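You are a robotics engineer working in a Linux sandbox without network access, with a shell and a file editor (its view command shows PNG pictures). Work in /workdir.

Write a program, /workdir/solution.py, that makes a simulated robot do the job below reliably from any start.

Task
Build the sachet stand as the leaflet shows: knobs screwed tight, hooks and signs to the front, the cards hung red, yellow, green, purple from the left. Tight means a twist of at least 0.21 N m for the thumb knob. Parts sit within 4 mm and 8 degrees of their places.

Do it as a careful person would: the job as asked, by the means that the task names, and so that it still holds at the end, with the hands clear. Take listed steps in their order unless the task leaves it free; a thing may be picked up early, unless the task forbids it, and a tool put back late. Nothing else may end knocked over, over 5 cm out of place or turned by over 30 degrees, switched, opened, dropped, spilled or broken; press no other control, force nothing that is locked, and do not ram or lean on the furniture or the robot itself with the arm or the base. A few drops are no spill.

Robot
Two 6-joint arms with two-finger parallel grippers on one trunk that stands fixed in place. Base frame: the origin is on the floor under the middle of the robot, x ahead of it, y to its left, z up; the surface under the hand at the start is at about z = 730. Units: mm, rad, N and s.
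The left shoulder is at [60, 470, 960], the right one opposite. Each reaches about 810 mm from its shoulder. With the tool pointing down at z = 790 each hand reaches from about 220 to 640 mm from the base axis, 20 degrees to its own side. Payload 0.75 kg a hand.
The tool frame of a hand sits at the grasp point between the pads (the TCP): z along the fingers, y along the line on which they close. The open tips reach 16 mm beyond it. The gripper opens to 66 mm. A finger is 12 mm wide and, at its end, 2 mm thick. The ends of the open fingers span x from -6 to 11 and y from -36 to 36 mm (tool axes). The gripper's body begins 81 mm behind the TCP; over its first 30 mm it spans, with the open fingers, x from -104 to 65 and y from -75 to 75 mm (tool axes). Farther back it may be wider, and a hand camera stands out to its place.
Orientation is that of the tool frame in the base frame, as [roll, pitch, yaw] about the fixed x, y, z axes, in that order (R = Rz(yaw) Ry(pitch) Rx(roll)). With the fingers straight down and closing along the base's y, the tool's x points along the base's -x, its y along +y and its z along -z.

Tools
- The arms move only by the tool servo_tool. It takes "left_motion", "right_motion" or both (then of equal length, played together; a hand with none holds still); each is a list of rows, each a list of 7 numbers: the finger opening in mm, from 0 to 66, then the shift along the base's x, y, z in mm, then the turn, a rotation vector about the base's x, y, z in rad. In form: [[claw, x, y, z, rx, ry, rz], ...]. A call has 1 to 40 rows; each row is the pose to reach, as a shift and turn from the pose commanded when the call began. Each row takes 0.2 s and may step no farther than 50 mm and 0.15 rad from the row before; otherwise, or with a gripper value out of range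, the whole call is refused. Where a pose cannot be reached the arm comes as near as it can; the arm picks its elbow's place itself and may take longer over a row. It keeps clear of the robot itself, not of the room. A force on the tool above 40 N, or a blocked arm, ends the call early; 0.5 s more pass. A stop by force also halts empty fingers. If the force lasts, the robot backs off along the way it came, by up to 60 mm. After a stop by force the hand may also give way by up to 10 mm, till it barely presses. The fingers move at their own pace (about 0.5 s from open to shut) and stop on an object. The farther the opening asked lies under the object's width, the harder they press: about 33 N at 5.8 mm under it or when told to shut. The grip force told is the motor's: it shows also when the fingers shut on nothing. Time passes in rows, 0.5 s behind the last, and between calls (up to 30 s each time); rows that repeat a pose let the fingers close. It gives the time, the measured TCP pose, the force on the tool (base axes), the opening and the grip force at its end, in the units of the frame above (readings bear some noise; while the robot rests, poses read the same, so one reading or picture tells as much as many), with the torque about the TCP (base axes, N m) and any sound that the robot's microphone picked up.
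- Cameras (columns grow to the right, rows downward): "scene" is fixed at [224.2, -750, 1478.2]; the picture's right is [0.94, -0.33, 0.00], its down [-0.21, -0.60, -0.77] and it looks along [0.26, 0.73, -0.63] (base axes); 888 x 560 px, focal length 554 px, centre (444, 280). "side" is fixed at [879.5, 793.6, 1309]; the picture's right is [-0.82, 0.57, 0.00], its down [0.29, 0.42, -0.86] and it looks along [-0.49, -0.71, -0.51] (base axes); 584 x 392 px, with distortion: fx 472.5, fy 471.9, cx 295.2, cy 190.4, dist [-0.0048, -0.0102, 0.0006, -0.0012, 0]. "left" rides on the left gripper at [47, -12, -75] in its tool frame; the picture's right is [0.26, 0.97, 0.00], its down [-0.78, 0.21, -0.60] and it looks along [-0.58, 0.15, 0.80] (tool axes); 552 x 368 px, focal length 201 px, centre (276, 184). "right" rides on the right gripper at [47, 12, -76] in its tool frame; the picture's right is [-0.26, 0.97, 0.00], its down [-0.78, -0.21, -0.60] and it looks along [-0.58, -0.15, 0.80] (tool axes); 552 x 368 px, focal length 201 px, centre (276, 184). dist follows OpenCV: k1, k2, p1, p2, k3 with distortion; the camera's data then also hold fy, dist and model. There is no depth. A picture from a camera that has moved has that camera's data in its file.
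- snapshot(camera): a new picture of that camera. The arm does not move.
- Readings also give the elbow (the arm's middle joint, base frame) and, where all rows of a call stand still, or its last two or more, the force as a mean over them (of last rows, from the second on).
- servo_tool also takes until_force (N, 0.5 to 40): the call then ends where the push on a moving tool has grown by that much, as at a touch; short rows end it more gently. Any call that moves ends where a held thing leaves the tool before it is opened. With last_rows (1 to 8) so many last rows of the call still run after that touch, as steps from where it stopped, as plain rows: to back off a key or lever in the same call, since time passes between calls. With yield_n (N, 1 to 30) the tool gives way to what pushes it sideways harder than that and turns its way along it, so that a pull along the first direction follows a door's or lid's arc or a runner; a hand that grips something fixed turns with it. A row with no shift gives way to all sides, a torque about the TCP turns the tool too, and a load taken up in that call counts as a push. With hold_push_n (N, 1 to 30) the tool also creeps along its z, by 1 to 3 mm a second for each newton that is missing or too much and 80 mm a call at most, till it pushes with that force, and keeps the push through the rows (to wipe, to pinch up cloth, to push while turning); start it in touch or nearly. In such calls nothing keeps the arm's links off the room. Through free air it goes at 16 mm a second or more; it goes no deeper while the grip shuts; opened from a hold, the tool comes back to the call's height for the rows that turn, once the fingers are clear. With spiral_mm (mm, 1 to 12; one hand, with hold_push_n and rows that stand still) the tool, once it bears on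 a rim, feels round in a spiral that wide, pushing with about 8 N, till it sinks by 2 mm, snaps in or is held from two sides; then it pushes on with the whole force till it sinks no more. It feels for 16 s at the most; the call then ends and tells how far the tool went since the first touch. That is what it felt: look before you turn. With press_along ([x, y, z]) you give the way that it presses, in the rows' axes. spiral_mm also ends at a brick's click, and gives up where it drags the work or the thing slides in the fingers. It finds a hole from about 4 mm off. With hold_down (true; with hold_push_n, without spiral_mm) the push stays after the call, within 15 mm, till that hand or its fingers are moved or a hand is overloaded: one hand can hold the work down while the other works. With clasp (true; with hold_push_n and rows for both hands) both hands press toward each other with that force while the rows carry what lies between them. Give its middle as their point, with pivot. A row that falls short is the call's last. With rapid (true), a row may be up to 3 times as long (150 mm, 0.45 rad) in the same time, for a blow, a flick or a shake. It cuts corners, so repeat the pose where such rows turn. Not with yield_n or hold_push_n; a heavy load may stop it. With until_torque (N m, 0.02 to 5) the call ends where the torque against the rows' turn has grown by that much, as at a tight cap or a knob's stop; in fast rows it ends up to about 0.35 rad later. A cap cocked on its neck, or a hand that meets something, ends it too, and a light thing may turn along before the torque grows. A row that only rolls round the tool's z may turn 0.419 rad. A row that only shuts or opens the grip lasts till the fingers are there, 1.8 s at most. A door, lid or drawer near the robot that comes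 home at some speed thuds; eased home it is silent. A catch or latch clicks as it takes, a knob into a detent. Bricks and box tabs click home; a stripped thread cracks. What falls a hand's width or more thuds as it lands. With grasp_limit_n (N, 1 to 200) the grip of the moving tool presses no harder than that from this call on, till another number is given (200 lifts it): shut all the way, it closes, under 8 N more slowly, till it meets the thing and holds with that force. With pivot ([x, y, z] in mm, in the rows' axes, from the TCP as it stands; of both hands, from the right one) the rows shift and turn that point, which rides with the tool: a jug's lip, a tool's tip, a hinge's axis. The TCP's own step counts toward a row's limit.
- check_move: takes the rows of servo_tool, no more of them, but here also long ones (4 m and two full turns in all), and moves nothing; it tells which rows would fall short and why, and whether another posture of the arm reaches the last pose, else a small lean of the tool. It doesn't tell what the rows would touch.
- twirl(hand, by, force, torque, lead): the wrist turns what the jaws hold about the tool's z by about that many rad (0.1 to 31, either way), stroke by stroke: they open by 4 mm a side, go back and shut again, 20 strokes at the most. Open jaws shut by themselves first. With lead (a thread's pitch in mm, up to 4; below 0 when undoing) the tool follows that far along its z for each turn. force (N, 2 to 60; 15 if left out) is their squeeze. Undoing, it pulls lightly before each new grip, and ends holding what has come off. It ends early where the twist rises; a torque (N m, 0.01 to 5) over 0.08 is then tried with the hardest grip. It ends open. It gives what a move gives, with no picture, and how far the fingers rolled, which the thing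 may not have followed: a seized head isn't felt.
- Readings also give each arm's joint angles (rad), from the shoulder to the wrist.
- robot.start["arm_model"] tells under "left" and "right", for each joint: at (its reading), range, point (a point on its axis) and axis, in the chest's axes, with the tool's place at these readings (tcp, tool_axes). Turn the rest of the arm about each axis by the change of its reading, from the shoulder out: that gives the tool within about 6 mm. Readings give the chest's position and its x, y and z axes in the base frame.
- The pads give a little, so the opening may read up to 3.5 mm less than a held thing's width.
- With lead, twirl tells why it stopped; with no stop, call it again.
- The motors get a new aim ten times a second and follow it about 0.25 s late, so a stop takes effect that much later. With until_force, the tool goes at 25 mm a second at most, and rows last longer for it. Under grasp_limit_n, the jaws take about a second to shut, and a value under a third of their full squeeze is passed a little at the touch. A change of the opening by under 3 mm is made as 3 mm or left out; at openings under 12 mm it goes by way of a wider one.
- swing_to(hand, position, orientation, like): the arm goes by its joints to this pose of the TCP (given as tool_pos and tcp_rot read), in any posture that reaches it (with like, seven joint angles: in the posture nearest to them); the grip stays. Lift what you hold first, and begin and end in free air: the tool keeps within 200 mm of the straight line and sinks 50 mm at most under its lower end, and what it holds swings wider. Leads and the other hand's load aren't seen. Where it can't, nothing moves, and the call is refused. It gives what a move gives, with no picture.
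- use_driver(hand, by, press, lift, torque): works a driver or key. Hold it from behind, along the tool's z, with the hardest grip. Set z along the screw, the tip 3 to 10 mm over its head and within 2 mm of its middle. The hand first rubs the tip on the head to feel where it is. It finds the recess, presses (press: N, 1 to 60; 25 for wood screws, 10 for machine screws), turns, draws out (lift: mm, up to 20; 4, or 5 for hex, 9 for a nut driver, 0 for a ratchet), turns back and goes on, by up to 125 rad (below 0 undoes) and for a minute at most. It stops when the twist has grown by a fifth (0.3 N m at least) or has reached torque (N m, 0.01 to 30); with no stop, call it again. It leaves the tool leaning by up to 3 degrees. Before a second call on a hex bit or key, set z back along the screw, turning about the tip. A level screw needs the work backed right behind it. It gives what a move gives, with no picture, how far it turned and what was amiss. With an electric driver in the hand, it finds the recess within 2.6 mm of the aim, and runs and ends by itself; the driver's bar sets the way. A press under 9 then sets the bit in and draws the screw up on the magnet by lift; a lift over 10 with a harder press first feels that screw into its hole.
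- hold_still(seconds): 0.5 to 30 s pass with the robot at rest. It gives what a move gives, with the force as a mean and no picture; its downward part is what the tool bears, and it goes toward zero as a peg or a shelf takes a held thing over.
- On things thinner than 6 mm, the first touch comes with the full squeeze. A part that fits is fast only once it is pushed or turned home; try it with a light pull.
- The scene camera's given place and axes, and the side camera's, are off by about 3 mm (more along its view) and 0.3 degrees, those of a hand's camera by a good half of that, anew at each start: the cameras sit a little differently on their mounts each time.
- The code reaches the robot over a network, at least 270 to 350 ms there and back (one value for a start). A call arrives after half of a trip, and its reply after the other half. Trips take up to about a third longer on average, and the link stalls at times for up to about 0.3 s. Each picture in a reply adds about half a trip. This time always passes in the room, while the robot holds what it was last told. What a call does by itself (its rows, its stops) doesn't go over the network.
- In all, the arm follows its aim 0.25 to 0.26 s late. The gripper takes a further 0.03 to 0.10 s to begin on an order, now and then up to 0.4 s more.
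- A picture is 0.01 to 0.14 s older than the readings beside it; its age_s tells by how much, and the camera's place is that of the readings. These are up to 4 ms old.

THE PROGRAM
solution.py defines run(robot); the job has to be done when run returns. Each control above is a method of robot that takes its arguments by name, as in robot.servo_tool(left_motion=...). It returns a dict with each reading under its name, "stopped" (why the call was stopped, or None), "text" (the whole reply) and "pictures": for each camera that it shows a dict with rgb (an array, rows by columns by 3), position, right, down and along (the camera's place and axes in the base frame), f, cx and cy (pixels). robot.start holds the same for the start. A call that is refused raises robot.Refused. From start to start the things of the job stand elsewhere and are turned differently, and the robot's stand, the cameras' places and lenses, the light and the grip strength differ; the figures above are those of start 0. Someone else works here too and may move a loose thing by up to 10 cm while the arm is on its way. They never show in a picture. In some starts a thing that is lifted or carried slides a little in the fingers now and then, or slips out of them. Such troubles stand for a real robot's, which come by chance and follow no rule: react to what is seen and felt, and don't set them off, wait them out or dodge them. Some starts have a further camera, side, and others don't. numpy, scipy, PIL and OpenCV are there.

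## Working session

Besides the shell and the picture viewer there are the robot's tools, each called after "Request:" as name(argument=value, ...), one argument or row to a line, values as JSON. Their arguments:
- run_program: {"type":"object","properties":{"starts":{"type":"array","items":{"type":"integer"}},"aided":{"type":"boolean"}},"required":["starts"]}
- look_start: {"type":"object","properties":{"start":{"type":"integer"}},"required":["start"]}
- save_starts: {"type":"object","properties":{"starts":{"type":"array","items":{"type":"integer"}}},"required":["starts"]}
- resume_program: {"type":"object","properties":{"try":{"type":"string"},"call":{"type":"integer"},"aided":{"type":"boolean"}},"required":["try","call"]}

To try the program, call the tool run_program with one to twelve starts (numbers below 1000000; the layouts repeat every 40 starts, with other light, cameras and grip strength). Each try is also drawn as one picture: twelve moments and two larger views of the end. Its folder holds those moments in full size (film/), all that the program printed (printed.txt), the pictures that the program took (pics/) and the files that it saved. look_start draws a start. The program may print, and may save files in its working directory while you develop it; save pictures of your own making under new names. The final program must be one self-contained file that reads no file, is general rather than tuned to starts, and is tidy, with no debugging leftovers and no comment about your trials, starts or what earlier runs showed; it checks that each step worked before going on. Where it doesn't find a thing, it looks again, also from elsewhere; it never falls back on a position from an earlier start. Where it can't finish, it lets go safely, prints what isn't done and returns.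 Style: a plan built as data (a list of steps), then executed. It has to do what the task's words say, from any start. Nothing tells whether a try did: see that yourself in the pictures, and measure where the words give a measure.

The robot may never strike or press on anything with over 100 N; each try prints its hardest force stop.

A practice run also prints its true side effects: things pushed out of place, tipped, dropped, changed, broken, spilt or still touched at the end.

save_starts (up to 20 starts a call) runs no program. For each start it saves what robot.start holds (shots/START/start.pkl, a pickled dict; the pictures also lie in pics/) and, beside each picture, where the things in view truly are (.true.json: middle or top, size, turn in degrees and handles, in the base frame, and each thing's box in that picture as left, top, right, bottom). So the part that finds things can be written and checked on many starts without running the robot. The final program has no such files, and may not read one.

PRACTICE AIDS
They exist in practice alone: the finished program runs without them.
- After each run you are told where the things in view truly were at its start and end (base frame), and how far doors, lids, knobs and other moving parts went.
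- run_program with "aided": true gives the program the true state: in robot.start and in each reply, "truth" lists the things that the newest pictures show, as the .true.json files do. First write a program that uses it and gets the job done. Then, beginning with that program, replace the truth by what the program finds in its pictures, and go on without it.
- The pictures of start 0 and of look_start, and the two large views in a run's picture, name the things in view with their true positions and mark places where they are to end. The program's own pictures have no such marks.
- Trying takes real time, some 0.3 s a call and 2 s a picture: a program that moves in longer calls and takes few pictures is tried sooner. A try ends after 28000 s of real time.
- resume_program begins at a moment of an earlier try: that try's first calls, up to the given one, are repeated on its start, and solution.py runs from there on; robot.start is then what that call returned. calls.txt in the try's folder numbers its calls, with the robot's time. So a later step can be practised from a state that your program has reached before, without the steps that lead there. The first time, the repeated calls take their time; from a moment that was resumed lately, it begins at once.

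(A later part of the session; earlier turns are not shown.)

```bash
cd /workdir; cat src/l_seat.py
```

```text
# ---------------------------------------------------------------- putting a held part into its seat

@dataclass
class Seat:
    """Where a part belongs on another, and how it finds its way in. Vectors are in the part's axes.

    The part comes down tilted so that its leading corner enters first, a little inside the hole. It is then rubbed
    toward that corner of the hole and from side to side until it drops in.
    """
    on: str
    place: np.ndarray
    depth: float
    corner: tuple = (0, 0, 0)
    tilt: tuple = (0, 0)
    inset: tuple = (0, 0)
    slide: tuple = (0, 0)
    rub: tuple = (3, 3)
    press: float = 4.0
    force: float = 7.0
    aim: float = 0.8
    dip: float = 1.5
    toll: float = 0.0
    play: tuple = (0.5, 1.5, 0.2, 1.5)
    droop: float = 0.0
    care: tuple = (1, 1, 1)
    skill: str = "insert"

    def frame(self, estimate):
        return estimate.pose(self.on) @ self.place

    def shares(self, other):
        return self.on == other.on and np.allclose(self.place[:3, 3], other.place[:3, 3])

    def approach(self, height, tilted=1.0, inset=1.0):
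        """The part's pose against its seated one, with its leading corner at that height above the rim."""
        toward = np.sign(self.corner[:2])
        R = turn(tilted * rad([-self.tilt[1] * toward[1], self.tilt[0] * toward[0], 0]))
        return pose(np.r_[-inset * toward * self.inset, self.depth + height] + self.corner - R @ self.corner, R)


CREEP = np.r_[0.6, 0.1, 0.6, rad([0.15, 1.2, 0.15])]
SLIDE = np.r_[4, 0.2, 4, rad([0.5, 7, 0.5])]
SINKING = np.r_[1.5, 0.2, 4.5, rad([0.5, 2.5, 0.5])]
PIVOTING = np.r_[2, 0.2, 2, rad([0.5, 9, 0.5])]
WELL_IN = 15.0


class Seating(FootWork):
    misses = 0

    def presume(self, name, seat):
        """Takes a part to rest in its seat, with no more doubt than its play there."""
        T = inv(self.pose(seat.on)) @ seat.frame(self.estimate) @ pose(R=Rx(rad(seat.droop)))
        self.homes[name, seat.on] = home = Guess(seat.on, T, spread(*seat.play), pose(seat.corner))
        self.estimate.put(name, seat.on, T, np.zeros(6))
        self.estimate.loosen(name, home.doubt, home.about)

    def held_point(self, hand, point):
        arm = self.arms[hand]
        return apply(self.estimate.relative(arm.held, arm.tool), point)

    def offset(self, name, seat, end=1):
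        """How far a part's leading corner, or the one at its other end, is from its place, in the part's axes."""
        corner = np.multiply(seat.corner, [end, 1, 1])
        return apply(inv(seat.frame(self.estimate)) @ self.pose(name), corner) - corner

    def swayed(self, hand, q, point, shift):
        """Readings at which the wrist alone has moved a point of the tool sideways."""
        J = jacobian(hand, q, apply(forward(hand, q), point))[[0, 1, 5], 3:] * [[1], [1], [60]]
        return q + np.r_[0, 0, 0, np.linalg.solve(J.T @ J + 400 * np.eye(3), J.T @ np.r_[shift[:2], 0])]

    def feel_in(self, hand, seat, vigour=1.0, error=(0, 0)):
        """Lands the part on the rim and rubs it about. Where the push takes the arm astray, a second rub makes up for it."""
        arm, frame, point = self.arms[hand], seat.frame(self.estimate), self.held_point(hand, seat.corner)
        toward, start = np.sign(seat.corner[:2]), self.offset(arm.held, seat)[2] - seat.depth
        drop = lambda height: arm.solve(self.tool_for(hand, frame @ seat.approach(height)))
        path = [arm.q + drop(height) - drop(start) for height in np.linspace(start, min(start - 2, -seat.dip), 4)[1:]]
        path, landed, stray, share = path + path[-1:] * 2, path[-1], 0, np.linspace(0, 1, 21)[1:, None]
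        spiral = vigour * np.sqrt(share) * np.hstack([np.cos(5 * np.pi * share), np.sin(5 * np.pi * share)]) * seat.rub
        shifts = np.vstack([toward * seat.slide * share + spiral, [toward * seat.slide] * 2])
        force = np.r_[0, 0, 0, 0.4, np.linspace(0.8, 1.2, len(shifts) + 1)] * seat.press
        for _ in range(2):
            path += [self.swayed(hand, landed, point, frame[:3, :2] @ (shift - stray)) for shift in shifts]
            self.urge(hand, path, np.outer(force[-len(path):], arm.pressing(point, -Z)))
            if self.sunk(hand, seat) > 3:
                return
            place, beyond = self.offset(arm.held, seat)[:2] - error, toward * np.subtract(seat.slide, seat.inset)
            path, stray = [], np.clip(place - np.clip(place, np.minimum(beyond, 0), np.maximum(beyond, 0)), -5, 5)

    def push_home(self, hand, seat, way, force, rock=1.5):
        """Brings the part upright over the middle of its seat, then pushes it down by that much, rocking a little."""
        arm = self.arms[hand]
        now, sunk, count = arm.true_pose(), self.sunk(hand, seat), int(way / 3) + 1
        upright = self.tool_for(hand, seat.frame(self.estimate) @ seat.approach(-sunk, 0, 0))
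        path = [arm.solve(between(now, upright, share, PAD)) for share in (0.5, 1, 1)]
        path += [arm.solve(shifted(upright, -Z * way * (i + 1) / count)) for i in range(count)]
        path += [self.swayed(hand, path[-1], PAD, shift) for shift in ring(0, 0, rock, 5)] + path[-1:]
        forces = np.r_[[0.5 * seat.press] * 3, np.linspace(seat.press, force, count), [force] * 6]
        self.urge(hand, path, np.outer(forces, arm.pressing(PAD, -Z)))

    def pads_on(self, name):
        return self.estimate.relative(self.estimate.frames[name].parent, name) @ pose(PAD)

    def call_witness(self, hand, seat):
        """Takes the idle hand's camera to where it tells most about how the held part stands to its seat.

        After a miss it chooses less strictly, so as to look from elsewhere.
        """
        arm, idle, estimate = self.arms[hand], self.arms[OTHER[hand]], self.estimate
        name, picture, point = arm.held, self.snap(hand), apply(self.pose(arm.held), seat.corner)
        seated = arm.boxes(arm.solve(self.tool_for(hand, seat.frame(estimate))), 50)
        obstacles, names = {idle.hand: np.concatenate([self.obstacles(idle.hand), seated])}, {name, *self.near(seat.on, 200)}
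        along = lambda way: [o for far in (160, 230, 300) for o in self.outlooks(idle.hand, point, far, way, far / 20)]
        outlooks = [self.easiest(along(way), obstacles) for way in slants((35, 55, 75), 30)]
        before, posture, options = estimate.save(), (idle.q, idle.load), []
        estimate.loosen(name, SLIDE, self.pads_on(name))
        estimate.P = prior = estimate.forecast(picture, names) + 0.05 * estimate.P
        picture.name = idle.hand
        for outlook in filter(lambda outlook: outlook.hand, outlooks):
            idle.q, estimate.P = idle.solve(outlook.pose), prior
            idle.load = gravity_load(idle.hand, idle.q)
            estimate.P = estimate.forecast(self.masked(picture), names)
            axes, doubt = self.pose(name)[:3, :3] * seat.care, estimate.doubt(name, seat.on, seat.corner)[:3, :3]
            whim = 0.4 * self.random.random() if self.misses else 0
            options.append((np.sqrt(np.trace(axes.T @ doubt @ axes)) + 0.012 * outlook.cost + whim, outlook.pose))
        estimate.restore(before)
        (idle.q, idle.load), self.witness = posture, ()
        for _, T in sorted(options, key=cost_of)[:3]:
            with suppress(NoWay):
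                self.travel(idle.hand, T)
                self.witness = (idle.hand,)
                return

    def moved_in(self, hand):
        """The move that would put a held part back to where it was in the fingers when they closed."""
        arm = self.arms[hand]
        return inv(self.estimate.relative(arm.held, arm.tool)) @ arm.taken

    def turned_in(self, hand):
        return norm(rotvec(self.moved_in(hand)[:3, :3])) > rad(18)

    def slides(self, hand, carried, pushed):
        """How a part may have moved in the fingers: any way, not after all, down when carried, up or round when pushed."""
        pads, down, undone = self.pads_on(self.arms[hand].held), -self.arms[hand].true_pose()[2, :3], self.moved_in(hand)
        plumb = pads @ pose(R=Ry(np.arctan2(down[0], down[2])))
        keen = self.misses > 1
        yield Suspicion(SLIDE, pads, margin=0.05 if keen else 0.1)
        if norm(apply(undone, pads[:3, 3]) - pads[:3, 3]) > 6 or self.turned_in(hand):
            yield Suspicion(2 * CREEP, pads, undone, 0.02 if keen else 0.06)
        if carried:
            yield Suspicion(SINKING, plumb, pose(10 * plumb[:3, 2]), 0.02 if keen else 0.06)
        for height in np.arange(pushed, WELL_IN - 2.5, -13):
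            yield Suspicion(SLIDE, plumb, pose(-height * plumb[:3, 2]), 0.08)
        if pushed or carried and self.misses:
            yield from (Suspicion(PIVOTING, pads, pads @ pose(R=Ry(rad(angle))) @ inv(pads), 0.14) for angle in (-33, 33))

    def watch(self, hand, marks, cameras=(), carried=False, pushed=0.0):
        """Looks at the surroundings of a held part, then at the part; tells how well the hands' pictures bear it out.

        Only the holding hand's camera can place the part without knowing its own place from the surroundings.
        """
        name = self.arms[hand].held
        pictures = [self.snap(camera) for camera in (*self.witness, hand, *cameras) if camera in self.grey]
        marks, close = [n for n in marks if n != name], pictures[:len(self.witness) + 1]
        if marks and (carried or pushed):
            self.suspect(close, self.lineage(marks[0])[0], [Suspicion(NUDGE)])
        fits = [self.look(picture.name, marks, picture) for picture in pictures]
        shares = [fit.share for fit in fits if sum(fit.counts.values()) > 150]
        if shares and max(shares) < 0.45:
            raise Lost(marks[0])
        pictures = [picture for picture, fit in zip(pictures, fits)
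                    if picture.name == hand or fit.share > 0.56 or sum(fit.counts.values()) < 100]
        close = [picture for picture in close if picture in pictures]
        self.estimate.loosen(name, CREEP, self.pads_on(name))
        self.suspect(close, name, list(self.slides(hand, carried, pushed)))
        for picture in pictures:
            self.look(picture.name, [name], picture)
        return self.borne_out(name, close)

    def hover(self, hand, seat, height, marks, error=(0, 0)):
        """Holds the part just above the rim, as well aimed as the joints allow."""
        arm = self.arms[hand]
        for first in (True, False, False):
            self.watch(hand, marks, ("scene", "side") * (first and not self.witness), first)
            goal = self.tool_for(hand, seat.frame(self.estimate) @ seat.approach(height) @ pose((*error, 0)))
            if norm(difference(arm.true_pose(), goal)[1]) > rad(22):
                raise Trouble(f"the {arm.held} has turned in the fingers")
            point, within = self.held_point(hand, seat.corner), tolerance(seat.aim, 2.5, 0.9)
            if arm.fewest_joints(goal, point, within)[1] < 1.4:
                return
            self.settle(hand, goal, within, point, 3)

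    def sunk(self, hand, seat):
        return seat.depth - self.offset(self.arms[hand].held, seat)[2]

    def lift(self, hand, snug, beyond=12.0):
        """Raises the held part; while it is still snug in a seat, in short pulls, so that it does not wedge."""
        arm = self.arms[hand]
        start, last, rock, up = arm.true_pose(), -9.0, 1.0, self.pose(arm.held)[:3, 2]
        up = up if snug and angle_between(up, Z) < 6 else Z
        for _ in range(int(snug / 12) + 8):
            risen = arm.true_pose()[2, 3] - start[2, 3]
            if risen > snug - 4:
                if risen < snug + beyond - 6:
                    clear = self.line(hand, shifted(start, max(snug + 6, risen + 6) * up), 8)
                    far = arm.solve(within_reach(hand, shifted(start, max(snug + beyond, risen + 12) * up), 600))
                    self.follow(hand, clear + [far] * bool(joint_room(far) > 0))
                return
            rock, last = (1.0 if risen > last + 3 else min(rock + 1.5, 6)), risen
            path = self.line(hand, shifted(start, (risen + (14 if rock == 1 else 8)) * up), 4)
            path += path[-1:] * 4 * (rock > 1)
            path = [self.swayed(hand, q, PAD, shift) for q, shift in zip(path, ring(0, 0, rock, len(path)))] + path[-1:]
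            self.urge(hand, path, arm.pressing(PAD, (0.5 + rock) * Z))
        self.rest(hand)
        raise Stuck(f"the {arm.held} is stuck")

    def headroom(self, hand, seat):
        """How deep the held part can go before the back of the hand meets something; None if that is not well in."""
        arm, obstacles = self.arms[hand], self.obstacles(hand, [OTHER[hand]])
        for depth in np.arange(seat.depth, min(seat.depth, WELL_IN) - 1, -4.5):
            q = arm.solve(self.tool_for(hand, seat.frame(self.estimate) @ seat.approach(-depth, 0, 0)))
            if separation(arm.boxes(q, arm.gap)[2 * len(FINGER):len(SLACK)], obstacles).min() > -2:
                return depth
        return None

    def press_in(self, hand, seat, depth):
        """Pushes a part that has found its seat that far in; tells whether it got there."""
        slow = 0
        while slow < (3 if self.sunk(hand, seat) > 5 else 1) and self.sunk(hand, seat) > 0.5:
            before = self.sunk(hand, seat)
            way = np.clip(depth - before, 1, 4 if slow else 5 if before < 4 else 8 if before < 20 else 14)
            self.push_home(hand, seat, way, seat.force, 1.5 + 1.5 * slow)
            if self.sunk(hand, seat) > depth - 2.5:
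                return True
            slow = slow + 1 if self.sunk(hand, seat) < before + 2.5 else 0
        return False

    def press_and_watch(self, hand, seat, depth, marks):
        """Presses a part in and sees where it has got to, for it may slide back in the fingers instead."""
        if not self.press_in(hand, seat, depth) and self.sunk(hand, seat) < WELL_IN:
            return False
        self.rest(hand)
        return self.watch(hand, marks, pushed=self.sunk(hand, seat)) > -0.5 * (1 + self.misses)

    def is_home(self, name, seat):
        """Tells whether a part stands upright in its seat, at the bottom or so well in that its weight does the rest."""
        offset, tilt = self.offset(name, seat), angle_between(self.pose(name)[:3, 2], seat.frame(self.estimate)[:3, 2])
        highest, spare = max(offset[2], self.offset(name, seat, -1)[2] - 1), max(seat.depth - WELL_IN, 0)
        return -5 - spare / 5 < highest < max(min(4, 0.6 * seat.depth), spare) and norm(offset[:2]) < 6 and tilt < 10

    def drive_home(self, hand, seat, depth, marks):
        """A deep seat is entered in two goes, unless the part has dropped into it by itself."""
        if self.sunk(hand, seat) < 8 and seat.depth > WELL_IN:
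            if not self.press_and_watch(hand, seat, WELL_IN, marks) or self.sunk(hand, seat) < 8:
                return False
        return self.press_and_watch(hand, seat, depth, marks) and self.is_home(self.arms[hand].held, seat)

    def miss(self, hand, seat):
        """A part that has missed its seat was not where it was taken to be, or the seat was not."""
        name = self.arms[hand].held
        self.misses += 1
        self.estimate.loosen(name, 2 * CREEP, self.pads_on(name))
        self.estimate.loosen(self.lineage(seat.on)[0], 0.5 * NUDGE)

    def insert(self, hand, seat):
        """Puts the held part into its seat, or lifts it out and tries again, aiming ever wider round the seat."""
        self.travel(hand, self.tool_for(hand, seat.frame(self.estimate) @ seat.approach(20)))
        self.call_witness(hand, seat)
        name, marks = self.arms[hand].held, self.near(seat.on, 200)
        for _ in range(6):
            error = np.clip(self.misses - 1, 0, 8) ** 0.5 * np.array([np.cos(2.4 * self.misses), np.sin(2.4 * self.misses)])
            self.hover(hand, seat, 5, marks, error)
            depth = self.headroom(hand, seat)
            if depth is None:
                raise Trouble(f"the hand has no room to put the {name} in")
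            self.feel_in(hand, seat, 1 + 0.4 * min(self.misses, 3), error)
            if self.drive_home(hand, seat, depth, marks):
                return
            self.lift(hand, self.sunk(hand, seat))
            self.miss(hand, seat)
        raise Trouble(f"the {name} does not go in")

    def set_down(self, hand, seat):
        """Lowers the held part onto a flat place until it bears on it."""
        arm = self.arms[hand]
        self.travel(hand, self.tool_for(hand, seat.frame(self.estimate) @ seat.approach(20)))
        self.watch(hand, self.near(arm.held), ("scene", "side"), True)
        self.urge(hand, self.line(hand, self.tool_for(hand, seat.frame(self.estimate) @ seat.approach(-2)), 4))
        self.rest(hand)

    def sits(self, name, seat):
        """Its depth tells whether a part sits in its seat; pictures are less sure of its place across."""
        offsets = np.abs([self.offset(name, seat, end) for end in (1, -1)])
        return bool(np.all(offsets < [7, 7, 3.5] + 2 * spread(*seat.play)[:3]))

    def let_go(self, hand, seat):
        """Leaves the held part in its seat, and sees that it sits there."""
        self.fingers(hand, min(self.arms[hand].gap + 17, 66))
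        name = self.release(hand, seat.on)
        self.presume(name, seat)
        self.back_off(hand, name)
        pictures = [self.snap(camera) for camera in (hand, *self.witness)]
        for picture in pictures:
            self.look(picture.name, self.near(name, 200)[1:], picture)
        self.verify(pictures, name, [name], spread(4, 5))
        self.witness, self.misses = (), 0
        if not self.sits(name, seat):
            raise Trouble(f"the {name} does not sit in its place")
        self.presume(name, seat)
        for picture in pictures:
            self.look(picture.name, [name], picture)
```

```bash
cd /workdir; ls runs/056_start112; tail -150 runs/056_start112/calls.txt | cut -c1-150
```

```text
calls.txt
film
film.png
pics
printed.txt
solution.py
514 1213.2 s servo_tool
515 1213.5 s snapshot
516 1214.6 s snapshot
517 1215.4 s snapshot
518 1224.8 s servo_tool
519 1231.1 s servo_tool
520 1231.4 s snapshot
521 1233.2 s servo_tool
522 1234.3 s servo_tool
523 1234.6 s snapshot
524 1236.8 s snapshot
525 1238.8 s servo_tool
526 1242.2 s servo_tool
527 1242.6 s snapshot
528 1245.5 s swing_to
529 1248.6 s servo_tool
530 1248.9 s snapshot
531 1259.3 s servo_tool
532 1261.9 s servo_tool
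533 1265.6 s servo_tool
534 1266.0 s snapshot
535 1270.9 s servo_tool
536 1274.8 s servo_tool
537 1275.1 s snapshot
538 1280.8 s servo_tool
539 1281.1 s snapshot
540 1287.9 s servo_tool
541 1294.6 s servo_tool
542 1294.9 s snapshot
543 1302.8 s servo_tool
544 1308.6 s servo_tool
545 1309.0 s snapshot
546 1310.5 s servo_tool
547 1311.5 s servo_tool
548 1311.9 s snapshot
549 1313.8 s snapshot
550 1314.5 s snapshot
551 1323.9 s servo_tool
552 1330.1 s servo_tool
553 1330.5 s snapshot
554 1332.3 s servo_tool
555 1333.4 s servo_tool
556 1333.8 s snapshot
557 1336.3 s snapshot
558 1338.2 s servo_tool
559 1339.6 s servo_tool
560 1344.2 s servo_tool
561 1344.6 s snapshot
562 1347.5 s swing_to
563 1350.5 s servo_tool
564 1350.9 s snapshot
565 1361.0 s servo_tool
566 1363.7 s servo_tool
567 1367.2 s servo_tool
568 1367.5 s snapshot
569 1372.5 s servo_tool
570 1376.4 s servo_tool
571 1376.8 s snapshot
572 1383.2 s servo_tool
573 1383.6 s snapshot
574 1390.4 s servo_tool
575 1397.1 s servo_tool
576 1397.4 s snapshot
577 1405.3 s servo_tool
578 1411.2 s servo_tool
579 1411.5 s snapshot
580 1413.0 s servo_tool
581 1414.0 s servo_tool
582 1414.4 s snapshot
583 1415.8 s snapshot
584 1416.6 s snapshot
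585 1425.9 s servo_tool
586 1432.1 s servo_tool
587 1432.5 s snapshot
588 1434.3 s servo_tool
589 1435.4 s servo_tool
590 1435.7 s snapshot
591 1437.1 s snapshot
592 1438.9 s servo_tool
593 1440.3 s servo_tool
594 1444.9 s servo_tool
595 1445.3 s snapshot
596 1448.0 s swing_to
597 1451.0 s servo_tool
598 1451.3 s snapshot
599 1462.3 s servo_tool
600 1464.9 s servo_tool
601 1468.4 s servo_tool
602 1468.7 s snapshot
603 1474.6 s servo_tool
604 1478.5 s servo_tool
605 1478.8 s snapshot
606 1485.1 s servo_tool
607 1485.4 s snapshot
608 1492.0 s servo_tool
609 1498.7 s servo_tool
610 1499.0 s snapshot
611 1506.8 s servo_tool
612 1512.6 s servo_tool
613 1513.0 s snapshot
614 1514.4 s servo_tool
615 1515.5 s servo_tool
616 1515.8 s snapshot
617 1516.8 s snapshot
618 1517.7 s snapshot
619 1527.0 s servo_tool
620 1533.5 s servo_tool
621 1533.8 s snapshot
622 1535.8 s servo_tool
623 1536.8 s servo_tool
624 1537.1 s snapshot
625 1540.2 s snapshot
626 1542.1 s servo_tool
627 1545.5 s servo_tool
628 1545.9 s snapshot
629 1548.6 s swing_to
630 1551.7 s servo_tool
631 1552.0 s snapshot
632 1562.2 s servo_tool
633 1564.9 s servo_tool
634 1568.4 s servo_tool
635 1568.7 s snapshot
636 1573.3 s servo_tool
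637 1577.2 s servo_tool
638 1577.5 s snapshot
639 1584.0 s servo_tool
640 1584.3 s snapshot
641 1590.2 s servo_tool
642 1596.9 s servo_tool
643 1597.2 s snapshot
644 1605.1 s servo_tool
645 1611.0 s servo_tool
646 1611.3 s snapshot
647 1612.8 s servo_tool
648 1613.8 s servo_tool
649 1614.2 s snapshot
650 1615.2 s snapshot
651 1616.0 s snapshot
652 1625.3 s servo_tool
653 1631.6 s servo_tool
654 1632.0 s snapshot
655 1633.8 s servo_tool
656 1634.8 s servo_tool
657 1635.9 s servo_tool
658 1636.9 s servo_tool
659 1638.0 s servo_tool
660 1639.0 s servo_tool
661 1640.5 s servo_tool
662 1649.4 s servo_tool
663 1653.3 s servo_tool
```

```bash
cd /workdir; sed -n 330,515p runs/056_start112/calls.txt | awk '{printf "%s:%s:%s  ", $1,$2,substr($4,1,4)} END{print ""}'; python3 dev/pl.py 056_start112 850 1130 left,right,scene 5 .6 1
```

```text
330:770.7:serv  331:773.1:serv  332:773.5:snap  333:783.4:serv  334:786.9:serv  335:792.5:serv  336:792.9:snap  337:795.8:serv  338:796.2:snap  339:799.3:serv  340:800.9:serv  341:802.6:serv  342:804.2:serv  343:805.7:serv  344:807.6:serv  345:816.5:serv  346:822.4:serv  347:822.8:snap  348:832.2:serv  349:837.9:serv  350:838.2:snap  351:838.8:snap  352:841.8:serv  353:842.1:snap  354:842.7:snap  355:849.6:serv  356:852.7:serv  357:853.8:serv  358:854.1:snap  359:854.6:snap  360:857.0:serv  361:859.5:serv  362:859.8:snap  363:860.4:snap  364:861.4:snap  365:871.2:serv  366:876.8:serv  367:879.1:serv  368:879.5:snap  369:882.2:serv  370:882.5:snap  371:885.3:serv  372:886.7:serv  373:890.6:serv  374:892.9:serv  375:896.7:serv  376:897.1:snap  377:898.8:serv  378:902.7:serv  379:904.1:serv  380:908.0:serv  381:908.4:snap  382:910.1:serv  383:914.0:serv  384:915.4:serv  385:919.3:serv  386:919.6:snap  387:921.4:serv  388:925.3:serv  389:927.6:serv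  390:931.4:serv  391:931.8:snap  392:933.7:serv  393:937.9:serv  394:940.2:serv  395:944.1:serv  396:944.4:snap  397:946.3:serv  398:950.6:serv  399:952.0:serv  400:955.9:serv  401:956.2:snap  402:958.0:serv  403:960.5:serv  404:961.7:serv  405:963.0:serv  406:964.3:serv  407:965.5:serv  408:966.8:serv  409:968.0:serv  410:969.3:serv  411:970.5:serv  412:972.0:serv  413:973.2:serv  414:974.5:serv  415:975.7:serv  416:977.0:serv  417:978.2:serv  418:980.5:serv  419:980.9:snap  420:983.9:serv  421:984.2:snap  422:991.9:serv  423:998.0:serv  424:998.4:snap  425:1000.9:serv  426:1001.3:snap  427:1003.9:serv  428:1005.6:serv  429:1007.0:serv  430:1008.9:serv  431:1013.7:serv  432:1014.0:snap  433:1019.7:serv  434:1020.0:snap  435:1020.5:snap  436:1023.3:serv  437:1025.0:serv  438:1026.6:serv  439:1027.0:snap  440:1027.5:snap  441:1029.9:serv  442:1031.6:serv  443:1031.9:snap  444:1032.5:snap  445:1039.6:serv  446:1042.7:serv  447:1043.7:serv  448:1044.1:snap  449:1044.6:snap  450:1047.0:serv  451:1049.6:serv  452:1050.0:snap  453:1050.5:snap  454:1051.6:snap  455:1057.9:serv  456:1066.9:serv  457:1070.8:serv  458:1071.2:snap  459:1074.2:serv  460:1074.6:snap  461:1076.8:serv  462:1078.6:serv  463:1080.0:serv  464:1081.8:serv  465:1084.5:serv  466:1086.2:serv  467:1087.8:serv  468:1089.5:serv  469:1090.9:serv  470:1099.8:serv  471:1102.5:serv  472:1109.9:serv  473:1110.2:snap  474:1112.1:serv  475:1113.2:serv  476:1114.2:serv  477:1115.6:serv  478:1117.9:serv  479:1118.2:snap  480:1119.7:snap  481:1120.7:snap  482:1124.2:serv  483:1126.0:serv  484:1128.9:serv  485:1132.4:serv  486:1132.7:snap  487:1134.6:serv  488:1135.6:serv  489:1136.0:snap  490:1138.0:snap  491:1139.7:swin  492:1141.1:serv  493:1144.6:serv  494:1145.0:snap  495:1148.0:swin  496:1151.2:serv  497:1151.5:snap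  498:1161.9:serv  499:1164.5:serv  500:1168.0:serv  501:1168.3:snap  502:1173.2:serv  503:1177.1:serv  504:1177.4:snap  505:1183.0:serv  506:1183.3:snap  507:1189.5:serv  508:1196.2:serv  509:1196.5:snap  510:1204.4:serv  511:1210.3:serv  512:1210.7:snap  513:1212.1:serv  514:1213.2:serv  515:1213.5:snap  
34 pictures
```

View /workdir/v/a.png

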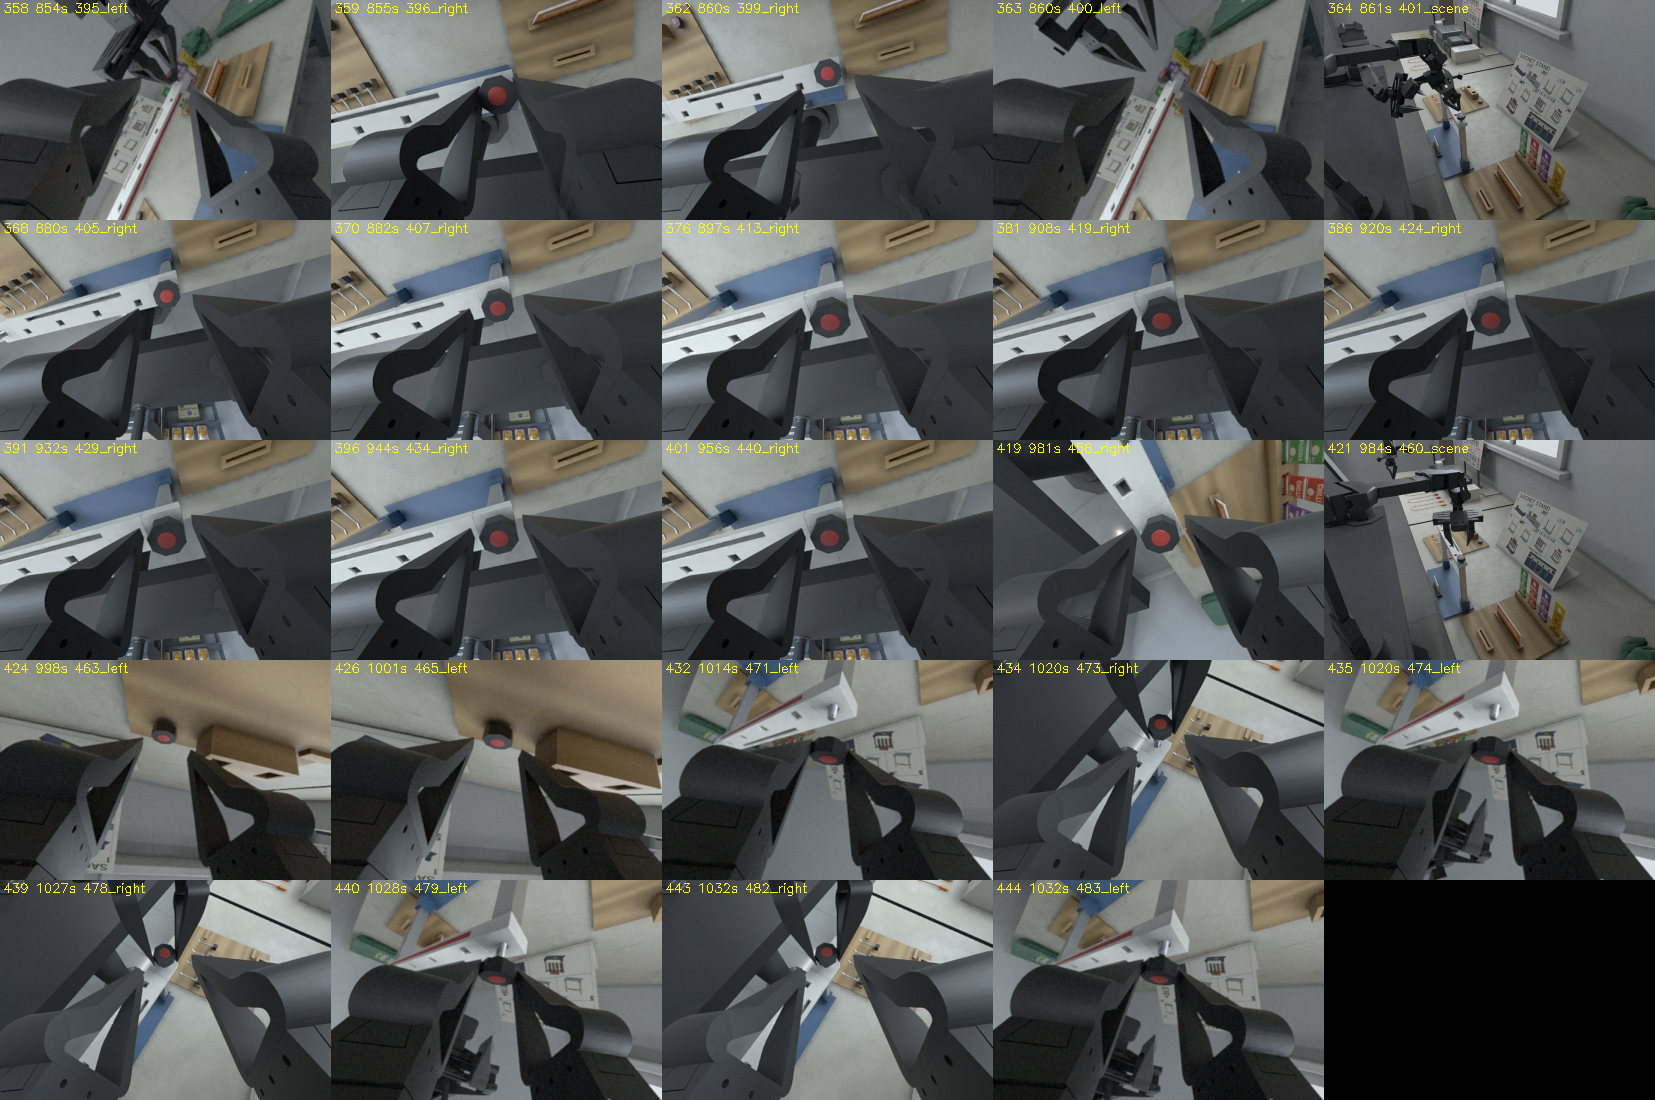

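```bash
cd /workdir; python3 dev/pl.py 056_start112 1040 1170 left,right,scene 4 .75 1
```

```text
15 pictures
```

View /workdir/v/a.png

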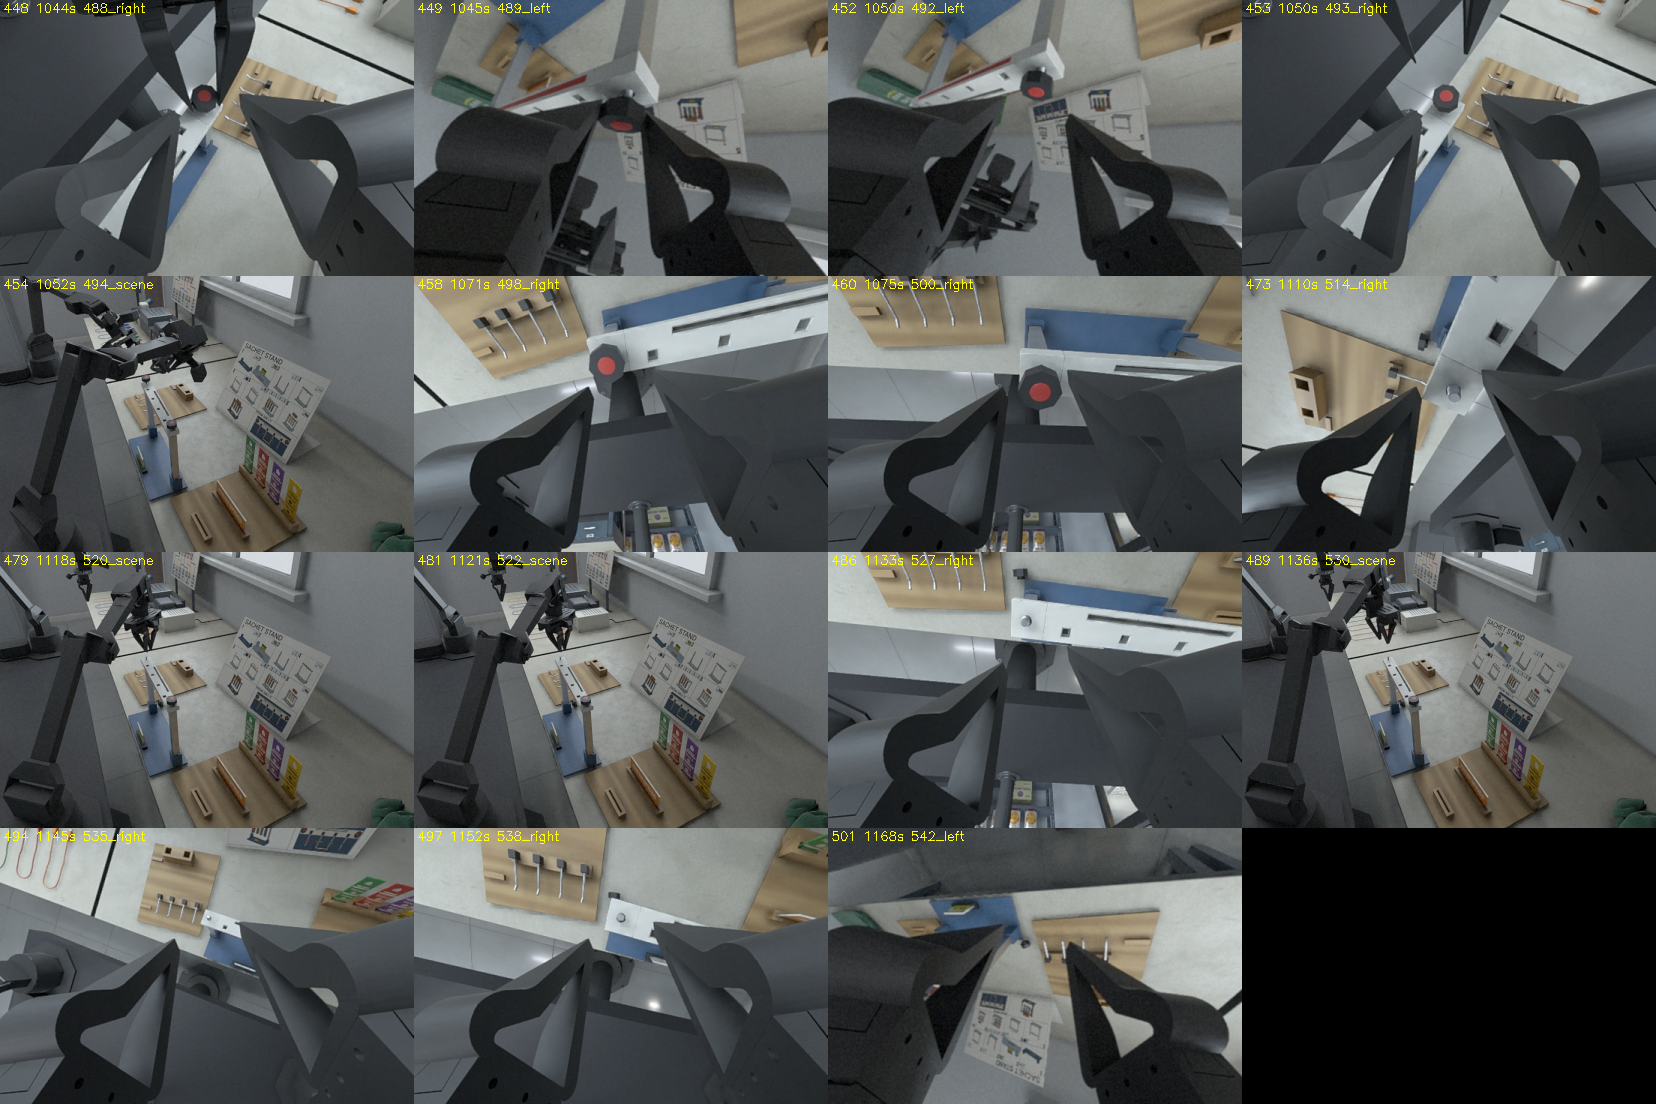

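```bash
cd /workdir; python3 - <<'E'
import cv2,numpy as np
d='runs/056_start112/pics/'
ims=[]
for f,(x,y) in (('399_right',(275,120)),('400_left',(290,130)),('407_right',(278,148)),('413_right',(278,165)),('489_left',(280,150)),('492_left',(280,120)),('500_right',(280,150)),('493_right',(270,130))):
    im=cv2.imread(d+f+'.png'); c=im[y-55:y+55,x-55:x+55]; c=cv2.resize(c,None,fx=3.6,fy=3.6,interpolation=cv2.INTER_CUBIC); c=(255*(c/255.)**.6).astype('uint8'); cv2.putText(c,f,(3,14),0,.5,(0,255,255),1); ims.append(c)
cv2.imwrite('v/a.png',np.vstack([np.hstack(ims[:4]),np.hstack(ims[4:])]))
E
cat src/g_arm.py
```

```text
# ---------------------------------------------------------------- one arm: its errors and its friction

OFFSET_DOUBT = rad([1.3, 1.3, 1.6, 3, 3, 3])
FLEX_DOUBT = rad([0, 1.0, 1.0, 0.8, 0.8, 0])
WANDER = rad([0.22, 0.22, 0.28, 0.5, 0.5, 0.5])
ARM_DOUBT = np.r_[OFFSET_DOUBT, FLEX_DOUBT, WANDER, 1.5, 1.5, 1.5]
USUAL_FRICTION = rad([[0, 0, 0.15, 0], [0, 0, 0.3, 0.8], [0, 0, 0.2, 0.2], [0, 0, 0.15, 0], [0, 0, 0.17, 0], [0, 0, 0.1, 0]])
FRICTION_DOUBT = rad([[.04, 0, .07, 0], [.15, .8, .15, .5], [.12, .5, .1, .15],
                      [.06, .25, .07, 0], [.08, .25, .07, 0], [.05, 0, .05, 0]])
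SLIP = rad(0.17)
STIFFNESS = 1000.0 * np.array([150, 140, 150, 55, 60, 14])


def read_pose(reading, hand):
    return pose(reading[hand + "_tool_pos"], Rotation.from_euler("xyz", reading[hand + "_tcp_rot"]).as_matrix())


def camera_pose(data):
    return pose(data["position"], Rotation.from_matrix(np.c_[data["right"], data["down"], data["along"]]).as_matrix())


class Arm:
    """The readings q are off from the true joint angles by errors that the pictures bring to light.

    A moving joint comes to rest short of its command by its sag, plus or minus its play. Both have a fixed part and
    one that grows with the load, and all four are learnt.
    """

    def __init__(self, hand, estimate, start):
        self.hand, self.tool, self.estimate = hand, hand + " tool", estimate
        self.columns, self.errors = estimate.grow(ARM_DOUBT), 0 * ARM_DOUBT
        estimate.arms[self.tool] = self
        self.q, self.load = None, None
        self.read(start)
        self.command, self.in_step = read_pose(start, hand), False
        self.opening, self.held, self.taken, self.grasp = min(self.gap, 66.0), None, None, 0.0
        self.friction, self.friction_doubt = USUAL_FRICTION.copy(), np.array([np.diag(d ** 2) for d in FRICTION_DOUBT])
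        self.doubt_sag(0.6)

    def read(self, reading):
        angles = np.array(reading[self.hand + "_joint angles"])[[0, 1, 3, 4, 5, 6]]
        other = inverse(self.hand, read_pose(reading, self.hand))
        self.note(angles + (other - angles) / 2 * (np.abs(other - angles).max() < 0.01))
        self.gap = reading[self.hand + "_finger_gap"]
        self.twist = -read_pose(reading, self.hand)[:3, 2] @ reading[self.hand + "_torque"]

    def note(self, q):
        """Takes a new reading; the farther the joints went, the less is known of their passing errors."""
        if self.q is not None:
            way = np.abs(q - self.q)
            keep = np.exp(-(way.sum() / 6 + way) / 1.2 - 0.04 * np.minimum(way / rad(0.5), 1) - 0.002)
            rows, P = slice(self.columns.start + 12, self.columns.start + 18), self.estimate.P
            P[rows] *= keep[:, None]
            P[:, rows] *= keep
            P[rows, rows] += np.diag(WANDER ** 2 * (1 - keep ** 2))
            self.errors[12:18] *= keep
        self.q, self.load = q, gravity_load(self.hand, q)

    def forget_errors(self):
        P = self.estimate.P
        self.errors[:] = P[self.columns] = P[:, self.columns] = 0
        P[self.columns, self.columns] = np.diag(ARM_DOUBT ** 2)

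    def deviation(self, load, errors):
        return errors[:6] + errors[6:12] * load + errors[12:18]

    def true_pose(self, step=None):
        errors = self.errors if step is None else self.errors + step[self.columns]
        return shifted(forward(self.hand, self.q + self.deviation(self.load, errors)), errors[18:])

    def twists(self):
        J = jacobian(self.hand, self.q + self.deviation(self.load, self.errors), -self.errors[18:])
        return np.hstack([J, J * self.load, J, np.eye(6)[:, :3]])

    def solve(self, T):
        """The readings at which the tool truly has this pose."""
        q = inverse(self.hand, shifted(T, -self.errors[18:]))
        return q - self.deviation(gravity_load(self.hand, q), self.errors)

    def pose_at(self, q):
        return shifted(forward(self.hand, q + self.deviation(gravity_load(self.hand, q), self.errors)), self.errors[18:])

    def boxes(self, q, gap):
        """The room that the arm truly takes at these readings; the gripper's boxes come first."""
        upper, fore, tool = links(self.hand, q + self.deviation(self.load, self.errors))[:3]
        parts = [placed(tool, gripper_boxes(gap)), placed(fore, FOREARM_BOXES), placed(upper, UPPER_ARM_BOXES)]
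        if self.held:
            parts.append(placed(tool @ self.estimate.relative(self.held, self.tool), SHAPES[self.held].boxes))
        return placed(pose(self.errors[18:]), np.concatenate(parts))

    def lead(self, q, way=0.0):
        """How far beyond these readings the command must lie for joints that go this way; for no way, to hold still."""
        load = gravity_load(self.hand, q)
        sag, loaded_sag, play, loaded_play = self.friction.T
        return sag + loaded_sag * load + way * np.maximum(play + loaded_play * np.abs(load), rad(0.04))

    def pressing(self, point, force):
        """What to add to the joint commands for a point of the tool to press with this force."""
        return jacobian(self.hand, self.q, apply(forward(self.hand, self.q), point))[:3].T @ force / STIFFNESS

    def doubt_sag(self, degrees):
        """Forgets the fixed part of the sag, which also stands for any error in the command that is on record."""
        self.friction[:, 0], self.friction_doubt[:, 0], self.friction_doubt[:, :, 0] = 0, 0, 0
        self.friction_doubt[:, 0, 0] = FRICTION_DOUBT[:, 0] ** 2 + rad(degrees) ** 2

    def commands(self, path):
        """Joint commands under which the readings follow a path, and the way each joint was going at its end."""
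        commands, way = [], np.zeros(6)
        steps = np.diff(path, axis=0, prepend=[self.q])
        moving = np.abs(steps).sum(0) > 0.6 * SLIP
        for q, step in zip(path, steps):
            way = np.where(moving & (np.abs(step) > 1e-5), np.sign(step), way)
            commands.append(q + self.lead(q, way))
        return commands, way

    def learn(self, before, command, way):
        """Corrects the friction figures by where a free move came to rest."""
        travel = self.q - before
        way = np.where((way == 0) & (np.abs(travel) > 0.4 * SLIP), np.sign(travel), way)
        drift = min(np.abs(travel).sum(), 1) * (1 if self.in_step else 5) + 0.15
        for j in range(6):
            C = self.friction_doubt[j] + np.diag([drift * FRICTION_DOUBT[j, 0], 0, 0.2 * FRICTION_DOUBT[j, 2], 0]) ** 2
            a = np.array([1, self.load[j], way[j], way[j] * abs(self.load[j])])
            misfit = command[j] - self.q[j] - a @ self.friction[j]
            if way[j] and (abs(travel[j]) > 0.4 * SLIP or misfit * way[j] > 0):
                gain = C @ a / (a @ C @ a + SLIP ** 2)
                self.friction[j] += gain * np.clip(misfit, -rad(2), rad(2))
                C = C - np.outer(gain, a @ C)
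            self.friction_doubt[j] = C
        if self.in_step:
            self.friction[:, 0] = np.clip(self.friction[:, 0], -2 * FRICTION_DOUBT[:, 0], 2 * FRICTION_DOUBT[:, 0])

    def fewest_joints(self, T, point, tolerance):
        """Readings that bring the tool near a close pose. Each joint that moves slips a little, so few are moved.

        The tolerance is a matrix that scales the misfit of the point and of the turn to one.
        """
        now = self.true_pose()
        wanted = tolerance @ np.r_[apply(T, point) - apply(now, point), difference(now, T)[1]]
        J = tolerance @ jacobian(self.hand, self.q, apply(forward(self.hand, self.q), point))
        best, least = np.zeros(6), wanted @ wanted
        for code in range(1, 64):
            chosen = np.array([code >> j & 1 for j in range(6)], bool)
            step, K = np.zeros(6), J[:, chosen]
            step[chosen] = np.linalg.solve(K.T @ K + 1e-3 * np.eye(chosen.sum()), K.T @ wanted)
            cost = np.sum((wanted - J @ step) ** 2) + SLIP ** 2 * np.sum(K ** 2)
            if cost < least and np.abs(step[chosen]).min() > 0.8 * SLIP:
                best, least = step, cost
        return self.q + best, float(np.sqrt(wanted @ wanted))
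```

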